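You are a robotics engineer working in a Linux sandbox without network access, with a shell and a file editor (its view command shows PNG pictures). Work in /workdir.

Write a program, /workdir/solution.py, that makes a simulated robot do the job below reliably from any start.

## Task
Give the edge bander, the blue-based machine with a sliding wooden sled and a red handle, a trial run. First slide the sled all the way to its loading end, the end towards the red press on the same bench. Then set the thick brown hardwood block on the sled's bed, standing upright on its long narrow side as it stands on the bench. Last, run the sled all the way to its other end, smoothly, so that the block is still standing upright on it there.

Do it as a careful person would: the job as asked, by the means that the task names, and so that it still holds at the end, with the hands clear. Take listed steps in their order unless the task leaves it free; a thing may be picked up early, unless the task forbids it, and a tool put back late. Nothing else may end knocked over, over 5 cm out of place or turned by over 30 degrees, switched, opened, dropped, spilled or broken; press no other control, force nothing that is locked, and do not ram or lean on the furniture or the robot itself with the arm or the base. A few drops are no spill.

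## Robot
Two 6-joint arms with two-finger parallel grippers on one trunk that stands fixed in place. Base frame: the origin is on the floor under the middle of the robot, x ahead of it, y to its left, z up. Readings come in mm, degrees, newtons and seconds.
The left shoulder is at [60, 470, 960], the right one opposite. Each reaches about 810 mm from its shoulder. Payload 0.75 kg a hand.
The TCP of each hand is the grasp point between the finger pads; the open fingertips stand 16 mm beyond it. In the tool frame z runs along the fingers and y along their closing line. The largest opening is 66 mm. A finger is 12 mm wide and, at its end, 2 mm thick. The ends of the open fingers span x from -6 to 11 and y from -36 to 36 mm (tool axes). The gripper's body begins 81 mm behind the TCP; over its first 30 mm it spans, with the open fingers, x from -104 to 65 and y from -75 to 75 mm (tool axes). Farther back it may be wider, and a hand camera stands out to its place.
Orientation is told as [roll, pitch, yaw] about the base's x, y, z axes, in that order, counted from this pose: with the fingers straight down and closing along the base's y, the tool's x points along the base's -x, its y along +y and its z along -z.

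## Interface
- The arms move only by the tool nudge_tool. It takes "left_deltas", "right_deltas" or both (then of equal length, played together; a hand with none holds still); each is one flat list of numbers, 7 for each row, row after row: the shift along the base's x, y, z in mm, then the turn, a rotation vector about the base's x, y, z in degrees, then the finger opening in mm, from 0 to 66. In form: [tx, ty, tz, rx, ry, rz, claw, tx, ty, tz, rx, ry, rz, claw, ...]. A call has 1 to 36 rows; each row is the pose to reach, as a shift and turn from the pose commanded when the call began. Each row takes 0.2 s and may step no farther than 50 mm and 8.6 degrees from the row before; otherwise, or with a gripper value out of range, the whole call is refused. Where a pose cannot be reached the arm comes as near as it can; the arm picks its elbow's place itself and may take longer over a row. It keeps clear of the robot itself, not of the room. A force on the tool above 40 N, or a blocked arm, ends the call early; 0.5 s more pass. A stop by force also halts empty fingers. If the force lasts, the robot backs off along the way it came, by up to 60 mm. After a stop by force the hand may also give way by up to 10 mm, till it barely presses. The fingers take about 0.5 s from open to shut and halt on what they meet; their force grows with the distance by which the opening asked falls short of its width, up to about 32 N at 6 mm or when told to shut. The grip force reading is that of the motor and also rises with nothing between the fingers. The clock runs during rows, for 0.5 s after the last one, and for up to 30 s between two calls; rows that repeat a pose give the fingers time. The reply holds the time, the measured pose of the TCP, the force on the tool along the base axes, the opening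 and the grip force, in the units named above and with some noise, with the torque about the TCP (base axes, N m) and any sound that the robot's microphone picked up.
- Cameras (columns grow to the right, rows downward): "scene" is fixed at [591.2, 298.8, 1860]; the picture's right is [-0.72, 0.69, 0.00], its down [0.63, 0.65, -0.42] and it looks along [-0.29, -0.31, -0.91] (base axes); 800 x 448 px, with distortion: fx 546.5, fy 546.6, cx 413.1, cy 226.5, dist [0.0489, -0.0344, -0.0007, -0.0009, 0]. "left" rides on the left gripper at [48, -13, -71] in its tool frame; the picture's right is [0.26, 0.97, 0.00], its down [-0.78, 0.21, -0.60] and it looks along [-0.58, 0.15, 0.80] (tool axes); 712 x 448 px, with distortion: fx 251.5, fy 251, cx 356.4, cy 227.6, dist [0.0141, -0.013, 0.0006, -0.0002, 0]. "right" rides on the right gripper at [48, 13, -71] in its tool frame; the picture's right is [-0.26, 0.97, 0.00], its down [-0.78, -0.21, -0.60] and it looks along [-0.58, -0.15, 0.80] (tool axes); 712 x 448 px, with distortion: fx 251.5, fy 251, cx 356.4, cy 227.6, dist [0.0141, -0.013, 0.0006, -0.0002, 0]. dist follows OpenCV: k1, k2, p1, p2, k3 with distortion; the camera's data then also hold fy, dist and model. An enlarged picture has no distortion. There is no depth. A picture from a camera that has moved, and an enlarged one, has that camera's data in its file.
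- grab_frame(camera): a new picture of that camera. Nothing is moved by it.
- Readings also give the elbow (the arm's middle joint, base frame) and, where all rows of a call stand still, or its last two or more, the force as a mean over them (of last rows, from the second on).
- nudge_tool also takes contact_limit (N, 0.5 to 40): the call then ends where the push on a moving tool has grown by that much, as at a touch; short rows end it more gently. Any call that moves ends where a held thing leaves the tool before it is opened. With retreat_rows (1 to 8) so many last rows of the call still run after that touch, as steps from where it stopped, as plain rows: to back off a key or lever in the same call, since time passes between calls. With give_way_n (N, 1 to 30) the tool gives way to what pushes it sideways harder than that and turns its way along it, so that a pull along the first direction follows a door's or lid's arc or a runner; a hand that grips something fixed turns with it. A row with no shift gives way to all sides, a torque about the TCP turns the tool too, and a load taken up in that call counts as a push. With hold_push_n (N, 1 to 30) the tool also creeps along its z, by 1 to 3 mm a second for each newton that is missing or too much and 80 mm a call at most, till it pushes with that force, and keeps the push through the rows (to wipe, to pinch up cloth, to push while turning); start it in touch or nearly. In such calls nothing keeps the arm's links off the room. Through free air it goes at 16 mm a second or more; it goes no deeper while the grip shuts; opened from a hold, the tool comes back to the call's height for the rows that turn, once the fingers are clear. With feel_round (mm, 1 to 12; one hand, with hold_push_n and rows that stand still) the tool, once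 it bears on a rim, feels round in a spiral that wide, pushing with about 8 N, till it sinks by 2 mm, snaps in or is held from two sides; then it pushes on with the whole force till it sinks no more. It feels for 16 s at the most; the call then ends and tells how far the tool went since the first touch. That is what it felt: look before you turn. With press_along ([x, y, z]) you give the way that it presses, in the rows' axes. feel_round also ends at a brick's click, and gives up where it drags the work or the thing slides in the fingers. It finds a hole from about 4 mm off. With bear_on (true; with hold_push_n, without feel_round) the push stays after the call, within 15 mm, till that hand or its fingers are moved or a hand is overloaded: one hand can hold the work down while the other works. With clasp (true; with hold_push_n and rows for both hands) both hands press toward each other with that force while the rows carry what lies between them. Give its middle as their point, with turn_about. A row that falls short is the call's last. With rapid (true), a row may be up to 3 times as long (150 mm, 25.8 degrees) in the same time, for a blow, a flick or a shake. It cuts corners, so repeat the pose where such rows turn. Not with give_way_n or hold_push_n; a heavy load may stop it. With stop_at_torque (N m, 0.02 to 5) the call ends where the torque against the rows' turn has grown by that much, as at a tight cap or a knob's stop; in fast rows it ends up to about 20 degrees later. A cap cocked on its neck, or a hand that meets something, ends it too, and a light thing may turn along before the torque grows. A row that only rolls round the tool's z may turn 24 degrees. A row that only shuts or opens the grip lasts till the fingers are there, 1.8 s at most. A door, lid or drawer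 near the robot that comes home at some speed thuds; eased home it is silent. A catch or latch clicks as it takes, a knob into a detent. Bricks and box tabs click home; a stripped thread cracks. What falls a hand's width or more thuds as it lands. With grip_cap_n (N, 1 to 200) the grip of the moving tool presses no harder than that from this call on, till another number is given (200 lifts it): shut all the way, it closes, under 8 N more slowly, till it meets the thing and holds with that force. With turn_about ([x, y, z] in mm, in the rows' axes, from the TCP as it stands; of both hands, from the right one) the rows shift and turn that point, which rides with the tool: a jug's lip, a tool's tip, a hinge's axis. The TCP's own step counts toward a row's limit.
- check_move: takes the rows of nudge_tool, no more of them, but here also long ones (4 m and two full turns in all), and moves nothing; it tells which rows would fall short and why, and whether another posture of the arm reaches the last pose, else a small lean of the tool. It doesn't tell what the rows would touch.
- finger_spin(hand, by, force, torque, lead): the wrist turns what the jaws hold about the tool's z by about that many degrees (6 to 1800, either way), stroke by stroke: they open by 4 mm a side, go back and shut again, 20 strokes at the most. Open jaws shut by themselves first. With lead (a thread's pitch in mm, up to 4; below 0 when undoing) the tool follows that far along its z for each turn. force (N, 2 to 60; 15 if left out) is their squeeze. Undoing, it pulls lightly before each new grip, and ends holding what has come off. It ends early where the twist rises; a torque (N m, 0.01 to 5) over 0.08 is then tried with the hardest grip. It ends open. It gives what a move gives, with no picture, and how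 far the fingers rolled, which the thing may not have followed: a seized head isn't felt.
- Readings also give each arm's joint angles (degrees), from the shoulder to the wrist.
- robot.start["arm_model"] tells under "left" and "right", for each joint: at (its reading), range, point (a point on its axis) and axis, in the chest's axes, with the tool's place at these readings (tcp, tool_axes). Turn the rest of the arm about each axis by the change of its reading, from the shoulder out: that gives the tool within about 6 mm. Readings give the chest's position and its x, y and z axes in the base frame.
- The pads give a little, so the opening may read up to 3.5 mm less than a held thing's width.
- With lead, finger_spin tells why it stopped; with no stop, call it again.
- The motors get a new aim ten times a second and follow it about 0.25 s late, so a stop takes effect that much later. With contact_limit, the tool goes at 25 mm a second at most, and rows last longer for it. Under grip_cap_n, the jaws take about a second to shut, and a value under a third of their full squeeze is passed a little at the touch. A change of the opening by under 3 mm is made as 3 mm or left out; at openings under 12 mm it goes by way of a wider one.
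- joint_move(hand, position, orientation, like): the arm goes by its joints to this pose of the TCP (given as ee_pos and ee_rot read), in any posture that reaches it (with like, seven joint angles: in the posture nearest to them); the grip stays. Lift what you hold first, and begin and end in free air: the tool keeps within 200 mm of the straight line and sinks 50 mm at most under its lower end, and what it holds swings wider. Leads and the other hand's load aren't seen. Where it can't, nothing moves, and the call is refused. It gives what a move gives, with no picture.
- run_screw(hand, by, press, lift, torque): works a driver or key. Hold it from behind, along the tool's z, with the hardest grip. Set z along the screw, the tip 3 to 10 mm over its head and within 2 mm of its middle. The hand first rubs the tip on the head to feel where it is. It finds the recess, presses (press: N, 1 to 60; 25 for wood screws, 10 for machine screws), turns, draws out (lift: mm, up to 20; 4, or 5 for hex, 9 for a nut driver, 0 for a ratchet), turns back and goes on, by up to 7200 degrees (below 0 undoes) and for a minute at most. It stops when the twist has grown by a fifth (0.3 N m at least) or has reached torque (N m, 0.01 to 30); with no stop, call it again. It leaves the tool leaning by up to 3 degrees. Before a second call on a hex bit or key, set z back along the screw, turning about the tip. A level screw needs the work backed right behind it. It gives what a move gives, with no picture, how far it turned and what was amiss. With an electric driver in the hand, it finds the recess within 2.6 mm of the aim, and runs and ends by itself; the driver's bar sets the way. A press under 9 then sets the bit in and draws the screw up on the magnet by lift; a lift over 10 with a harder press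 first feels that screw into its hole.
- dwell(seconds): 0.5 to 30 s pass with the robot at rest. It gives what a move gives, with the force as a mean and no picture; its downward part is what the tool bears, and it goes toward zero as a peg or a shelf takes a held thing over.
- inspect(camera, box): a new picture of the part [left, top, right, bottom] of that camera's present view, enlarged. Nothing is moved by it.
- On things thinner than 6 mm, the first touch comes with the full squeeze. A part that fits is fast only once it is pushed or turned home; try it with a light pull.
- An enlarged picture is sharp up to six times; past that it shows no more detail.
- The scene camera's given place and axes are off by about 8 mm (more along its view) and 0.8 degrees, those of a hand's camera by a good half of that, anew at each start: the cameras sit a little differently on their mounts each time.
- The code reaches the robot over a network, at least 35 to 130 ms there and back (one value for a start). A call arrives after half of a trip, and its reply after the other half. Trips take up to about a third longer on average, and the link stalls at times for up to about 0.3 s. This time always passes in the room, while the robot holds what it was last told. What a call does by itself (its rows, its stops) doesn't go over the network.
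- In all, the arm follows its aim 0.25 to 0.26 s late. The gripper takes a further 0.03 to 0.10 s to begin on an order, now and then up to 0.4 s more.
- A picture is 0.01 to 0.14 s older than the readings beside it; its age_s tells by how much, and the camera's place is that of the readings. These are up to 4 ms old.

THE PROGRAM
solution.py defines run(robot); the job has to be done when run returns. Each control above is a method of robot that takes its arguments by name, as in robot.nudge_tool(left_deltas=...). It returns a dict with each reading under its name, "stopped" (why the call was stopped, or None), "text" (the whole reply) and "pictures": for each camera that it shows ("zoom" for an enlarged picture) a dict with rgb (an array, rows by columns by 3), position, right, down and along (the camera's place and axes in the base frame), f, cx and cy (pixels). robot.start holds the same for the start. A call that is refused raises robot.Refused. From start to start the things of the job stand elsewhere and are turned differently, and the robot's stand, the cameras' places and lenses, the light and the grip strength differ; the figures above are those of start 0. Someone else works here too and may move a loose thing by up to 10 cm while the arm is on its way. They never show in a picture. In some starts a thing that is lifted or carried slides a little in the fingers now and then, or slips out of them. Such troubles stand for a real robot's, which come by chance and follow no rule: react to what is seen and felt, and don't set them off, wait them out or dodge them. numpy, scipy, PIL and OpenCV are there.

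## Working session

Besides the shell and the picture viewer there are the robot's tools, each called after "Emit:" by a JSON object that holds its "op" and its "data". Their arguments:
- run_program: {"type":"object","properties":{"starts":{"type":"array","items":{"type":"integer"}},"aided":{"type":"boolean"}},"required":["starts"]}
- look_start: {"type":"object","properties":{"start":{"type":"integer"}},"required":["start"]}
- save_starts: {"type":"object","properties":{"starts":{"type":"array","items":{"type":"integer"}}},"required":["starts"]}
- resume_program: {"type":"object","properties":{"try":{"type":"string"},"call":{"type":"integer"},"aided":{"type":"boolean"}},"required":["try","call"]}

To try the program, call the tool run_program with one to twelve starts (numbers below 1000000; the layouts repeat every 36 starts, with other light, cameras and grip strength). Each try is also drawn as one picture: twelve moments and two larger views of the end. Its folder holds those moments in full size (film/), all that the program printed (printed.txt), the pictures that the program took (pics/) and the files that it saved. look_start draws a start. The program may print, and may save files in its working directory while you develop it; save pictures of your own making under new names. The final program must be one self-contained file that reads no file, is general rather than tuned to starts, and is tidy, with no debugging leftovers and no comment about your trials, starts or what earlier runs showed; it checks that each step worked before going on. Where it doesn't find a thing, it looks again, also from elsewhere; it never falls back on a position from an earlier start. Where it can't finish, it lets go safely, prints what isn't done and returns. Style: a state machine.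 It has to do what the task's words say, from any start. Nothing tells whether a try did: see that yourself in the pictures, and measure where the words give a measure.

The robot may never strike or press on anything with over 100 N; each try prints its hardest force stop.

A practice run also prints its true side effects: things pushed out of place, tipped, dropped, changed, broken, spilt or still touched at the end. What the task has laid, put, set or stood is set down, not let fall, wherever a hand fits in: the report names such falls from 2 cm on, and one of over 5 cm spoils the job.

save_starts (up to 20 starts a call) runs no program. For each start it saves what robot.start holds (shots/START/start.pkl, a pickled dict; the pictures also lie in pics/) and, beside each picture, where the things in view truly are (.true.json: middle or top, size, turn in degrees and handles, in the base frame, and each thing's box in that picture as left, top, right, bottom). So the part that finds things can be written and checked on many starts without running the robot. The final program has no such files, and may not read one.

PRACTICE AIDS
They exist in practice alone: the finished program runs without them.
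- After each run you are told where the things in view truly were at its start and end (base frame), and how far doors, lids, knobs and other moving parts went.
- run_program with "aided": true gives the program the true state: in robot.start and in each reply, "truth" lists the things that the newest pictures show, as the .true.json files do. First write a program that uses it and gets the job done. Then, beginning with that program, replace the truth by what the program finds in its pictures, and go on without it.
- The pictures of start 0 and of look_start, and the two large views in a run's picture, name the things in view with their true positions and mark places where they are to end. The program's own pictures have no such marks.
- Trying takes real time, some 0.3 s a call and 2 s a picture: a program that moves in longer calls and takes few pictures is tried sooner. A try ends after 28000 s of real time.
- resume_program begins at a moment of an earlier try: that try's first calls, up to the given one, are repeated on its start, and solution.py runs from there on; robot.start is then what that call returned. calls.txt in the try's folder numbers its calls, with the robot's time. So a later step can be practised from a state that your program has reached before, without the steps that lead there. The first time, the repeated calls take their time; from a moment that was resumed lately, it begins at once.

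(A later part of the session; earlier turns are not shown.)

```bash
cd /workdir && cat src/p1_head.py src/p2_vision.py
```

```text
"""Trial run of the edge bander: sled to the loading end, block onto its bed, sled to the far end.

The right hand works the sled and watches the loading; the left hand carries the block.
Things are located by fitting their outlines to the pictures. Units: mm, degrees, newtons.
"""
from collections import Counter, namedtuple
from copy import copy
from enum import Enum, auto
from itertools import islice, product

import cv2
import numpy as np
from scipy.spatial.transform import Rotation

ACROSS, ALONG, UP = np.eye(3)

# The sled's frame: origin in the middle of the handle's bar, x into the machine, y towards the
# sled's end stop, z up. The machine's frame is that of the sled at its loading end.
# Boxes are given by their lowest and highest corners.
TRAVEL = 280.0
BED_Z, BENCH_Z = -6.0, -66.0
HANDLE_RADIUS, HANDLE_LEG, HANDLE_BEND = 6.8, 60.0, 13.0
SLED_BOXES = np.array([[[43, -129.5, -14], [208, 129.5, BED_Z]],
                       [[43, -129.5, BED_Z], [61, 121.5, 12]],
                       [[43, 121.5, BED_Z], [168, 129.5, 8]]])
HANDLE_BOX = np.array([[-7, -67, -7], [43, 67, 7]])
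FOOT_BOXES = np.array([[[8, -470, BENCH_Z], [410, 190, -54]],
                       [[18, -450, -54], [238, 170, -16]]])
TOWER_BOXES = np.array([[[225, -450, BENCH_Z], [400, -25, 130]],
                        [[176, -250, BED_Z], [240, -120, 62]],
                        [[222, -40, BENCH_Z], [420, 160, 25]]])
FREE_BED = np.array([[61, -129.5], [176, 121.5]])

# The press's frame: origin on the bench, under the near corner of its dark control box.
PRESS_CONTROL = np.array([[0, 0, 20], [118, 95, 153]])
PRESS_BOXES = np.array([PRESS_CONTROL, [[-22, 53, 0], [258, 505, 20]], [[-20, 55, 45], [0, 85, 85]],
                        [[13, 125, 0], [223, 465, 165]], [[58, 105, 0], [178, 505, 340]]])

BLOCK = np.array([160.0, 40.0, 85.0])
BLOCK_BOX = np.array([-BLOCK / 2, BLOCK / 2])
BLOCK_CORNERS = np.array([[x, y, z] for x in (-1, 1) for y in (-1, 1) for z in (-1, 1)]) * BLOCK / 2

OPEN = 66.0
CAMERA = np.array([48.0, 0.0, -71.0])
FINGER_EDGE = np.array([[17.2, 50.9, -23.6], [9.5, 33.0, 16.0], [-0.8, 33.0, 16.0], [-14.8, 36.7, -23.5]])


# ---------------------------------------------------------------- geometry

def unit(vector):
    vector = np.asarray(vector, float)
    return vector / np.maximum(np.linalg.norm(vector, axis=-1, keepdims=True), 1e-9)


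def turn(vector):
    return Rotation.from_rotvec(vector, degrees=True).as_matrix()


def turn_vector(matrix):
    return Rotation.from_matrix(matrix).as_rotvec(degrees=True)


def azimuth(vector):
    return np.degrees(np.arctan2(vector[1], vector[0]))


def heading(degrees):
    return turn(UP * degrees)[:, 0]


class Pose:
    """A place p and axes R (as columns)."""

    def __init__(self, p, R=None):
        self.p = np.array(p, float)
        self.R = np.eye(3) if R is None else np.array(R, float)

    def __mul__(self, other):
        return Pose(self.out(other.p), self.R @ other.R)

    def out(self, local):
        return np.asarray(local, float) @ self.R.T + self.p

    def into(self, world):
        return (np.asarray(world, float) - self.p) @ self.R

    def inverse(self):
        return Pose(-self.p @ self.R, self.R.T)

    def shifted(self, by):
        return Pose(self.p + by, self.R)

    def toward(self, other, part):
        return Pose(self.p + part * (other.p - self.p), turn(part * turn_vector(other.R @ self.R.T)) @ self.R)

    def apart(self, other):
        """Distance and angle to another pose."""
        return np.linalg.norm(other.p - self.p), np.linalg.norm(turn_vector(other.R @ self.R.T))


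def standing(point, yaw):
    return Pose(point, turn(UP * yaw))


def tilt_of(pose):
    return np.degrees(np.arccos(np.clip(pose.R[2, 2], -1, 1)))


def ray_entry(eye, points, box):
    """Where the rays from the eye through the points enter the box: 1 is at the point, inf a miss."""
    direction = points - eye
    direction[np.abs(direction) < 1e-9] = 1e-9
    t = (np.asarray(box, float)[:, None] - eye) / direction
    near, far = t.min(0).max(1), t.max(0).min(1)
    return np.where((near < far) & (far > 0), near, np.inf)


def box_distance(points, box):
    """Signed distance of points from a box."""
    beyond = np.maximum(box[0] - points, points - box[1])
    return np.linalg.norm(np.maximum(beyond, 0), axis=-1) + np.minimum(beyond.max(-1), 0)


def grid(*axes):
    return np.stack(np.meshgrid(*axes, indexing="ij"), -1).reshape(-1, len(axes)).astype(float)


# ---------------------------------------------------------------- pictures

# Tints are made of log colour ratios, which shadows and exposure leave alone. Each is high on
# the thing that it is named after, and scaled so that its step at an outline is about 1.
RED, WOOD, BROWN, COLD, DARK, SLATE = range(6)


class View:
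    """A picture and its camera. A hand's camera has its place from the tool and the mount."""

    def __init__(self, picture):
        axes = np.array([picture["right"], picture["down"], picture["along"]], float).T
        self.eye = Pose(picture["position"], Rotation.from_matrix(axes).as_matrix())
        self.tool = None
        self.focal = np.array([picture["f"], picture.get("fy") or picture["f"]], float)
        self.centre = np.array([picture["cx"], picture["cy"]], float)
        self.dist = np.zeros(5) if picture.get("dist") is None else np.array(picture["dist"], float)
        self.rgb = np.asarray(picture["rgb"])[..., :3]
        self.size = np.array(self.rgb.shape[1::-1])
        self.hidden = np.zeros(self.rgb.shape[:2], np.uint8)
        log = np.log(cv2.GaussianBlur(self.rgb.astype(np.float32), (0, 0), 0.7) + 6)
        over_green, over_blue = log[..., 0] - log[..., 1], log[..., 0] - log[..., 2]
        self.redness = cv2.GaussianBlur(over_green - 0.5 * over_blue, (0, 0), 1.0)
        brown = (over_green + 0.6 * over_blue) / 0.28 - 18 * np.clip(self.redness - 0.08, 0, 0.35)
        slate = cv2.morphologyEx(-1.6 * over_blue - 0.8 * log[..., 0], cv2.MORPH_CLOSE,
                                 cv2.getStructuringElement(cv2.MORPH_ELLIPSE, (19, 19)))
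        self.tints = np.stack([over_green / 0.45, over_blue / 0.35, brown, -over_blue / 0.35, -log[..., 1] / 0.8, slate])
        self.blurred = {}

    def ride(self, tool, mount, opening):
        """Place the camera on the tool and mask out the fingers."""
        self.tool, self.eye = tool, tool * mount
        for side in (1, -1):
            edge = (FINGER_EDGE - ALONG * (OPEN - opening) / 2) * [1, side, 1]
            a, b, c, d = self.pixels(mount.into(edge))
            wedge = [b + 900 * unit(a - b), b, c, c + 900 * unit(d - c)]
            cv2.fillPoly(self.hidden, [np.int32(wedge)], 1)
        self.hidden = cv2.dilate(self.hidden, np.ones((9, 9), np.uint8))

    def without(self, pose, box):
        """This view with a box masked out."""
        corners = self.project(pose.out(grid(*(box + [[-5], [5]]).T)))
        view = copy(self)
        view.hidden = cv2.fillConvexPoly(self.hidden.copy(), cv2.convexHull(np.int32(corners)), 1)
        return view

    def pixels(self, local):
        """Pixels of points in the camera's axes."""
        depth = np.maximum(local[..., 2], 1e-3)
        x, y = np.clip(local[..., 0] / depth, -1.9, 1.9), np.clip(local[..., 1] / depth, -1.9, 1.9)
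        k1, k2, p1, p2, k3 = self.dist
        r2 = np.minimum(x * x + y * y, 2.8)
        gain = 1 + r2 * (k1 + r2 * (k2 + r2 * k3))
        u = x * gain + 2 * p1 * x * y + p2 * (r2 + 2 * x * x)
        v = y * gain + p1 * (r2 + 2 * y * y) + 2 * p2 * x * y
        return np.stack([u, v], -1) * self.focal + self.centre

    def project(self, world):
        return self.pixels(self.eye.into(world))

    def on_plane(self, pixels, height):
        """The points at this height that the pixels show."""
        flat = (pixels - self.centre) / self.focal
        for _ in range(5):
            flat = flat + (pixels - self.pixels(np.c_[flat, np.ones(len(flat))])) / self.focal
        rays = np.c_[flat, np.ones(len(flat))] @ self.eye.R.T
        return self.eye.p + rays * ((height - self.eye.p[2]) / np.minimum(rays[:, 2], -1e-3))[:, None]

    def nearest(self, image, pixels):
        at = np.clip(np.rint(pixels).astype(int), 0, self.size - 1)
        return image[..., at[..., 1], at[..., 0]]

    def shows(self, pixels):
        inside = np.all((pixels >= 2) & (pixels < self.size - 3), axis=-1)
        return inside & (self.nearest(self.hidden, pixels) == 0)

    def tint(self, blur, kinds, pixels):
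        if blur not in self.blurred:
            self.blurred[blur] = np.stack([cv2.GaussianBlur(tint, (0, 0), blur) for tint in self.tints])
        at = np.clip(np.rint(pixels).astype(int), 0, self.size - 1)
        return self.blurred[blur][kinds, at[..., 1], at[..., 0]]

    def contrast(self, blur, kinds, pixels, normals):
        """How well outlines at these pixels (last axis but one) part a tint from its surroundings."""
        reach = normals * blur * 1.2
        step = self.tint(blur, kinds, pixels - reach) - self.tint(blur, kinds, pixels + reach)
        shown = self.shows(pixels)
        return (np.clip(step, -0.3, 0.8) * shown).mean(-1) / np.maximum(shown.mean(-1), 0.6)

    def edges_near(self, kinds, pixels, normals, reach):
        """Offset along each normal, and strength, of the sharpest fall of the tint."""
        steps = np.arange(-reach - 2, reach + 2.01, 0.5)
        beside = normals[:, ::-1] * [1, -1]
        spots = (pixels[:, None, None] + normals[:, None, None] * steps[:, None, None]
                 + beside[:, None, None] * np.arange(-2.0, 3.0)[:, None]).astype(np.float32)
        profile = np.zeros(spots.shape[:2])
        for kind in np.unique(kinds):
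            some = spots[kinds == kind]
            values = cv2.remap(self.tints[kind], some.reshape(len(some), -1, 2), None, cv2.INTER_LINEAR,
                               borderMode=cv2.BORDER_REPLICATE)
            profile[kinds == kind] = values.reshape(some.shape[:-1]).mean(-1)
        fall, slope = profile[:, :-8] - profile[:, 8:], profile[:, 2:-6] - profile[:, 6:-2]
        rows, peak = np.arange(len(pixels)), np.argmax(slope, 1)
        k = np.clip(peak, 1, slope.shape[1] - 2)
        before, top, after = slope[rows, k - 1], slope[rows, k], slope[rows, k + 1]
        fine = np.clip(0.5 * (before - after) / np.minimum(before - 2 * top + after, -1e-6), -1, 1)
        return steps[k + 4] + 0.5 * fine, np.where(k == peak, fall[rows, k], 0)


# ---------------------------------------------------------------- outlines
# An outline, for an eye in the thing's frame, is rows of (point, direction, outward) and their tints.

def boxes_rim(eye, boxes, spacing):
    rows = []
    for box in np.asarray(boxes, float):
        for k, i, j in ((0, 1, 2), (1, 2, 0), (2, 0, 1)):
            count = max(2, int((box[1, k] - box[0, k]) / spacing))
            for si, sj in ((0, 0), (0, 1), (1, 0), (1, 1)):
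                if ((eye[i] - box[si, i]) * (si - 0.5) > 0) != ((eye[j] - box[sj, j]) * (sj - 0.5) > 0):
                    edge = np.zeros((count, 3, 3))
                    edge[:, 0, k] = box[0, k] + (np.arange(count) + 0.5) / count * (box[1, k] - box[0, k])
                    edge[:, 0, i], edge[:, 0, j], edge[:, 1, k] = box[si, i], box[sj, j], 1
                    side = unit(np.cross(edge[:, 1], edge[:, 0] - eye))
                    edge[:, 2] = side * np.sign((side * (edge[:, 0] - box.mean(0))).sum(1))[:, None]
                    rows.append(edge)
    rows = np.concatenate(rows) if rows else np.zeros((0, 3, 3))
    return rows[np.all([np.isinf(ray_entry(eye, rows[:, 0] + rows[:, 2], box)) for box in boxes], 0)]


def sled_outline(eye):
    bend, angles = HANDLE_BEND, np.radians([22, 45, 68])
    half = np.vstack([np.c_[np.zeros(8), np.linspace(3, HANDLE_LEG - bend, 8)],
                      np.c_[bend - bend * np.cos(angles), HANDLE_LEG - bend + bend * np.sin(angles)],
                      np.c_[np.linspace(bend, 34, 6), np.full(6, HANDLE_LEG)]])
    line = np.c_[np.vstack([half[::-1] * [1, -1], half]), np.zeros(2 * len(half))]
    direction = unit(np.gradient(line, axis=0))
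    side = unit(np.cross(direction, line - eye))
    tube = np.concatenate([np.stack([line + s * HANDLE_RADIUS * side, direction, s * side], 1) for s in (1, -1)])
    tube = tube[np.all([ray_entry(eye, tube[:, 0], box) > 1 for box in SLED_BOXES], 0)]
    wood = boxes_rim(eye, SLED_BOXES, 7)
    return np.concatenate([tube, wood]), np.r_[np.full(len(tube), RED), np.full(len(wood), WOOD)]


def foot_outline(eye):
    """The two ends of the machine's foot, against the bench."""
    rows = boxes_rim(eye, FOOT_BOXES, 6)
    rows = rows[(rows[:, 1, 0] == 1) & (rows[:, 0, 0] < FOOT_BOXES[1, 1, 0])]
    return rows, np.full(len(rows), COLD)


def block_outline(eye):
    rows = boxes_rim(eye, [BLOCK_BOX], 2.5)
    return rows, np.full(len(rows), BROWN)


def control_outline(eye):
    rows = boxes_rim(eye, [PRESS_CONTROL], 4)
    return rows, np.full(len(rows), SLATE)


def finger_outline(_eye):
    rows = []
    for corners in (FINGER_EDGE, FINGER_EDGE * [1, -1, 1]):
        for a, b, count in zip(corners, corners[1:], (12, 4, 12)):
            points = a + ((np.arange(count) + 0.5) / count)[:, None] * (b - a)
            rows.append(np.stack([points, np.tile(unit(b - a), (count, 1)), unit(points - corners.mean(0))], 1))
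    rows = np.concatenate(rows)
    return rows, np.full(len(rows), DARK)


def outward(at, ahead, beside):
    """Picture normals of an outline, from the pixels of its points, directions and outward steps."""
    normals = unit(ahead - at)[:, ::-1] * [1, -1]
    return normals * np.sign(((beside - at) * normals).sum(1))[:, None]


# ---------------------------------------------------------------- fitting

# quality: the part of the visible outline that lies on an edge; share: the part that is visible.
Fit = namedtuple("Fit", "pose eye quality share")
NO_FIT = Fit(None, None, 0.0, 0.0)
SEARCH_ROUNDS = ((10, 3000, 100), (6, 2000, 60), (6, 1200, 40), (4, 1000, 40), (4, 600, 30), (2, 600, 30), (2, 400, 20))


class OutlineFit:
    """Shifts and turns a thing, and the camera, within their doubts till the outline meets the picture.

    A doubt is one number or three (the camera's in base axes, the thing's in its own).
    A hand's camera turns about the TCP, as the hand's own error does.
    """

    def __init__(self, view, outline, pose, eye_shift=0, eye_turn=0, shift=0, spin=0):
        self.view, self.outline, self.pose = view, outline, pose
        self.doubt = np.concatenate([np.broadcast_to(d, 3) for d in (eye_shift, eye_turn, shift, spin)]).astype(float)
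        self.free = np.flatnonzero(self.doubt)

    def frames(self, states):
        full = np.zeros((len(states), 12))
        full[:, self.free] = states * self.doubt[self.free]
        eye, swing = self.view.eye, turn(full[:, 3:6])
        pivot = (self.view.tool or eye).p
        return (pivot + full[:, :3] + swing @ (eye.p - pivot), swing @ eye.R,
                self.pose.out(full[:, 6:9]), self.pose.R @ turn(full[:, 9:]))

    def project(self, states, points):
        eye_p, eye_R, p, R = self.frames(states)
        return self.view.pixels(points @ (R.transpose(0, 2, 1) @ eye_R) + (p - eye_p)[:, None] @ eye_R)

    def trace(self, state):
        """The visible outline at this state, evenly spaced in the picture, and how the state moves it."""
        eye_p, _, p, R = (part[0] for part in self.frames(state[None]))
        rows, kinds = self.outline((eye_p - p) @ R)
        at, ahead, beside = (self.project(state[None], rows[:, 0] + step)[0] for step in (0, rows[:, 1], rows[:, 2]))
        seen = self.view.shows(at)
        lengths, count = np.linalg.norm(ahead - at, axis=1) * seen, min(seen.sum(), 120)
        some = np.searchsorted(np.cumsum(lengths), (np.arange(count) + 0.5) * lengths.sum() / max(count, 1))
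        points, normals = rows[some, 0], outward(at, ahead, beside)[some]
        moved = self.project(state + 0.01 * np.eye(len(state)), points)
        slopes = ((moved - at[some]) * normals).sum(-1).T / 0.01
        return points, kinds[some], at[some], normals, slopes, seen.sum() / max(len(seen), 1)

    def solve(self, seed):
        random = np.random.default_rng(seed)
        one = np.eye(len(self.free))
        state, spread = random.normal(size=len(one)) * (seed > 0), one
        for blur, count, keep in SEARCH_ROUNDS:
            points, kinds, _, normals, slopes, _ = self.trace(state)
            if len(points) < 12:
                return NO_FIT
            least = np.linalg.inv(one + slopes.T @ slopes / (len(points) * (0.3 * blur) ** 2))
            tries = random.multivariate_normal(state, spread + 0.5 * least, count, check_valid="ignore")
            tries[0] = state
            score = self.view.contrast(blur, kinds, self.project(tries, points), normals) - 0.002 * (tries ** 2).sum(1)
            best = tries[np.argsort(-score)[:keep]]
            state = best[:keep // 4].mean(0)
            spread = (best - state).T @ (best - state) / keep
        for reach in (7, 5, 4, 3, 3):
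            points, kinds, at, normals, slopes, share = self.trace(state)
            if len(points) < 12:
                return NO_FIT
            offsets, strength = self.view.edges_near(kinds, at, normals, reach)
            change = np.zeros(len(state))
            for _ in range(6):
                weight = np.clip(strength - 0.2, 0, 0.6) / (1 + ((offsets - slopes @ change) / (0.3 * reach)) ** 2) ** 2
                change = np.linalg.solve(slopes.T @ (slopes * weight[:, None]) + one, slopes.T @ (weight * offsets) - state)
            state = state + change
        on_edge = (strength > 0.3) & (np.abs(offsets - slopes @ change) < 1.5)
        eye_p, eye_R, p, R = (part[0] for part in self.frames(state[None]))
        return Fit(Pose(p, R), Pose(eye_p, eye_R), on_edge.mean(), share)


def merit(found):
    return found.quality * min(1.0, found.share / 0.6)


def fit(view, outline, pose, **doubts):
    problem, best = OutlineFit(view, outline, pose, **doubts), NO_FIT
    for seed in range(6):
        best = max(best, problem.solve(seed), key=merit)
        if merit(best) > 0.95 - 0.05 * seed:
            break
    return best


def sweep(view, outline, pose, shifts, blur=3):
    """The best of many shifted copies of a pose, by a quick look: (contrast, pose)."""
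    rows, kinds = outline(pose.into(view.eye.p))
    if not len(rows):
        return 0.0, pose
    normals = outward(*(view.project(pose.out(rows[:, 0] + step)) for step in (0, rows[:, 1], rows[:, 2])))
    score = view.contrast(blur, kinds, view.project(pose.out(rows[:, 0]) + shifts[:, None]), normals)
    return score.max(), pose.shifted(shifts[np.argmax(score)])


# ---------------------------------------------------------------- finding things

def find_sled(view, heights):
    """Tries each red patch that has the handle's length at one of the heights."""
    count, labels, stats, _ = cv2.connectedComponentsWithStats(np.uint8((view.redness > 0.21) & (view.hidden == 0)))
    guesses = []
    for label in range(1, count):
        if stats[label, cv2.CC_STAT_AREA] < 60:
            continue
        pixels = np.argwhere(labels == label)[:, ::-1].astype(float)
        for height in heights:
            points = view.on_plane(pixels[::1 + len(pixels) // 400], height)
            middle, sides, angle = cv2.minAreaRect(np.float32(points[:, :2]))
            if not (60 < max(sides) < 165 and 8 < min(sides) < 75):
                continue
            for yaw in angle + 90 * (sides[0] > sides[1]) + np.array([0, 180]):
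                pose = standing(np.r_[middle, height] - 18 * heading(yaw), yaw)
                shifts = grid(np.arange(-18, 19, 3), np.arange(-40, 41, 4), [0]) @ pose.R.T
                guesses.append(sweep(view, sled_outline, pose, shifts))
    guesses.sort(key=lambda guess: -guess[0])
    fits = [fit(view, sled_outline, pose, eye_turn=3.5 if view.tool else 0, shift=(8, 8, 15), spin=(0, 0, 3))
            for _, pose in guesses[:2]]
    return max(fits, key=merit, default=NO_FIT)


def find_machine(view, sled):
    """The sled's pose at its loading end, from the ends of the machine's foot."""
    shifts = np.arange(-20, TRAVEL + 21, 2)[:, None] * sled.R[:, 1]
    guess = sled.shifted(sled.R[:, 1] * TRAVEL / 2)
    for _ in range(2):
        guess = sweep(view, foot_outline, guess, shifts + sled.p - guess.p)[1]
    return fit(view, foot_outline, guess, shift=(0, 3, 0))


def red_on_bench(view, machine, side):
    """The 10 mm cells beyond one end of the machine (side 1: the end stop's) that look red."""
    end = FOOT_BOXES[0, (side + 1) // 2, 1]
    cells = machine.out(grid(np.arange(-100, 400, 10), end + side * np.arange(60, 900, 10), [BENCH_Z + 20]))
    pixels = view.project(cells)
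    return cells[view.shows(pixels) & (view.nearest(view.redness, pixels) > 0.12)]


def block_doubts(fallen):
    """A fallen block may have come to rest on the edge of something."""
    return dict(shift=(10, 5, 10), spin=(5, 5, 3)) if fallen else dict(shift=(10, 10, 4), spin=(0, 0, 5))


def find_block(view, machine, near=None, fallen=False):
    """The block: anywhere on the bench beside the machine, or within 150 mm of a point, at its height."""
    height = BENCH_Z + BLOCK[2] / 2 if near is None else machine.into(near)[2]
    across = np.arange(-200, 290, 6)
    local = grid(across, np.arange(-800, 900, 6), [height])
    cells = machine.out(local)
    pixels = view.project(cells)
    inside = box_distance(local[:, :2], FOOT_BOXES[0, :, :2]) > 0 if near is None else np.linalg.norm(cells - near, axis=1) < 150
    usable = view.shows(pixels) & inside
    brown = np.where(view.shows(pixels), view.tint(2, BROWN, pixels), 0).reshape(len(across), -1)
    level = np.where(usable, cv2.GaussianBlur(np.float32(brown), (0, 0), 2).ravel(), -np.inf)
    shifts, guesses = grid(np.arange(-66, 67, 6), np.arange(-66, 67, 6), [0]), []
    for _ in range(7):
        if np.isinf(level.max()):
            break
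        seed = cells[np.argmax(level)]
        level[np.linalg.norm(cells - seed, axis=1) < 75] = -np.inf
        poses = [Pose(seed, turn(UP * yaw) @ turn(ACROSS * 90 * fallen)) for yaw in range(0, 180, 9)]
        guesses.append(max((sweep(view, block_outline, pose, shifts, 4 if view.tool else 2) for pose in poses),
                           key=lambda guess: guess[0]))
    guesses.sort(key=lambda guess: -guess[0])
    doubts = dict(eye_turn=(3, 3, 0) if view.tool else 0, **block_doubts(fallen))
    return max((fit(view, block_outline, pose, **doubts) for _, pose in guesses[:3]), key=merit, default=NO_FIT)


def is_hardwood(view, block):
    """Whether the picture is browner there than its pale wood, whose outlines can pass for the block's."""
    pixels = view.project(block.out(grid(*[np.linspace(-0.35, 0.35, 5)] * 3) * BLOCK))
    pale = (view.tints[WOOD] > 0.95) & (view.redness < 0.11) & (view.rgb[..., 1] > 100)
    level = np.median(view.tints[BROWN][pale]) if pale.any() else 0
    return np.mean(view.tint(2, BROWN, pixels) > level + 0.5) > 0.3


def uncovered(before, after, block):
    """Of the first picture's part that the held block covered, how much looks different in the second."""
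    pixels = grid(*(np.arange(8, side - 8, 8) for side in before.size))
    rays = before.eye.out(np.c_[(pixels - before.centre) / before.focal, np.ones(len(pixels))])
    covered = np.isfinite(ray_entry(block.into(before.eye.p), block.into(rays), BLOCK_BOX)) & before.shows(pixels)
    change = cv2.absdiff(*(cv2.GaussianBlur(view.rgb[..., 1], (0, 0), 4) for view in (before, after)))
    return (before.nearest(change, pixels[covered]) > 30).sum() / max(covered.sum(), 1)


def find_press(view, machine, near):
    """Slides a pattern of the press (grey box, red foot, bench round them) over the bench, then fits the box."""
    pose = Pose(np.r_[near[:2], machine.p[2] + BENCH_Z], machine.R)
    for reach, step in ((240, 12), (36, 4)):
        eye = pose.into(view.eye.p)
        rim = boxes_rim(eye, [PRESS_CONTROL], 10)
        grey = np.vstack([rim[:, 0] - 7 * rim[:, 2], grid([30, 60, 90], [20, 60], [40, 110])])
        red = np.vstack([grid([-14, -2], np.arange(135, 335, 25), [20]), grid(np.arange(140, 250, 25), [65, 85], [20])])
        bench = np.vstack([grid(np.arange(-10, 131, 14), [-5, -20], [0]), grid([-10, -25], [5, 20, 35], [0]),
                           grid([-34, -50], np.arange(55, 335, 25), [0])])
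        red, bench = (part[ray_entry(eye, part, PRESS_CONTROL) > 1] for part in (red, bench))
        shifts = grid(np.arange(-reach, reach + 1, step), np.arange(-reach, reach + 1, step), [0])
        is_red = view.redness > 0.11
        is_wood = (view.tints[WOOD] > 0.95) & ~is_red
        is_grey = ~is_wood & ~is_red & (view.tints[DARK] > -np.log(110) / 0.8)
        votes = []
        for points, matches in ((grey, is_grey), (red, is_red), (bench, is_wood)):
            pixels = view.project(pose.out(points) + shifts[:, None])
            votes.append((view.shows(pixels) * (2.0 * view.nearest(matches, pixels) - 1)).sum(1) / max(len(points), 1))
        total = 0.4 * votes[0] + 0.2 * votes[1] + 0.4 * votes[2]
        pose = pose.shifted(shifts[total >= total.max() - 0.01].mean(0))
    doubts = dict(eye_turn=3, shift=(15, 15, 8)) if view.tool else dict(shift=(8, 8, 3))
    return fit(view, control_outline, pose, **doubts)
```

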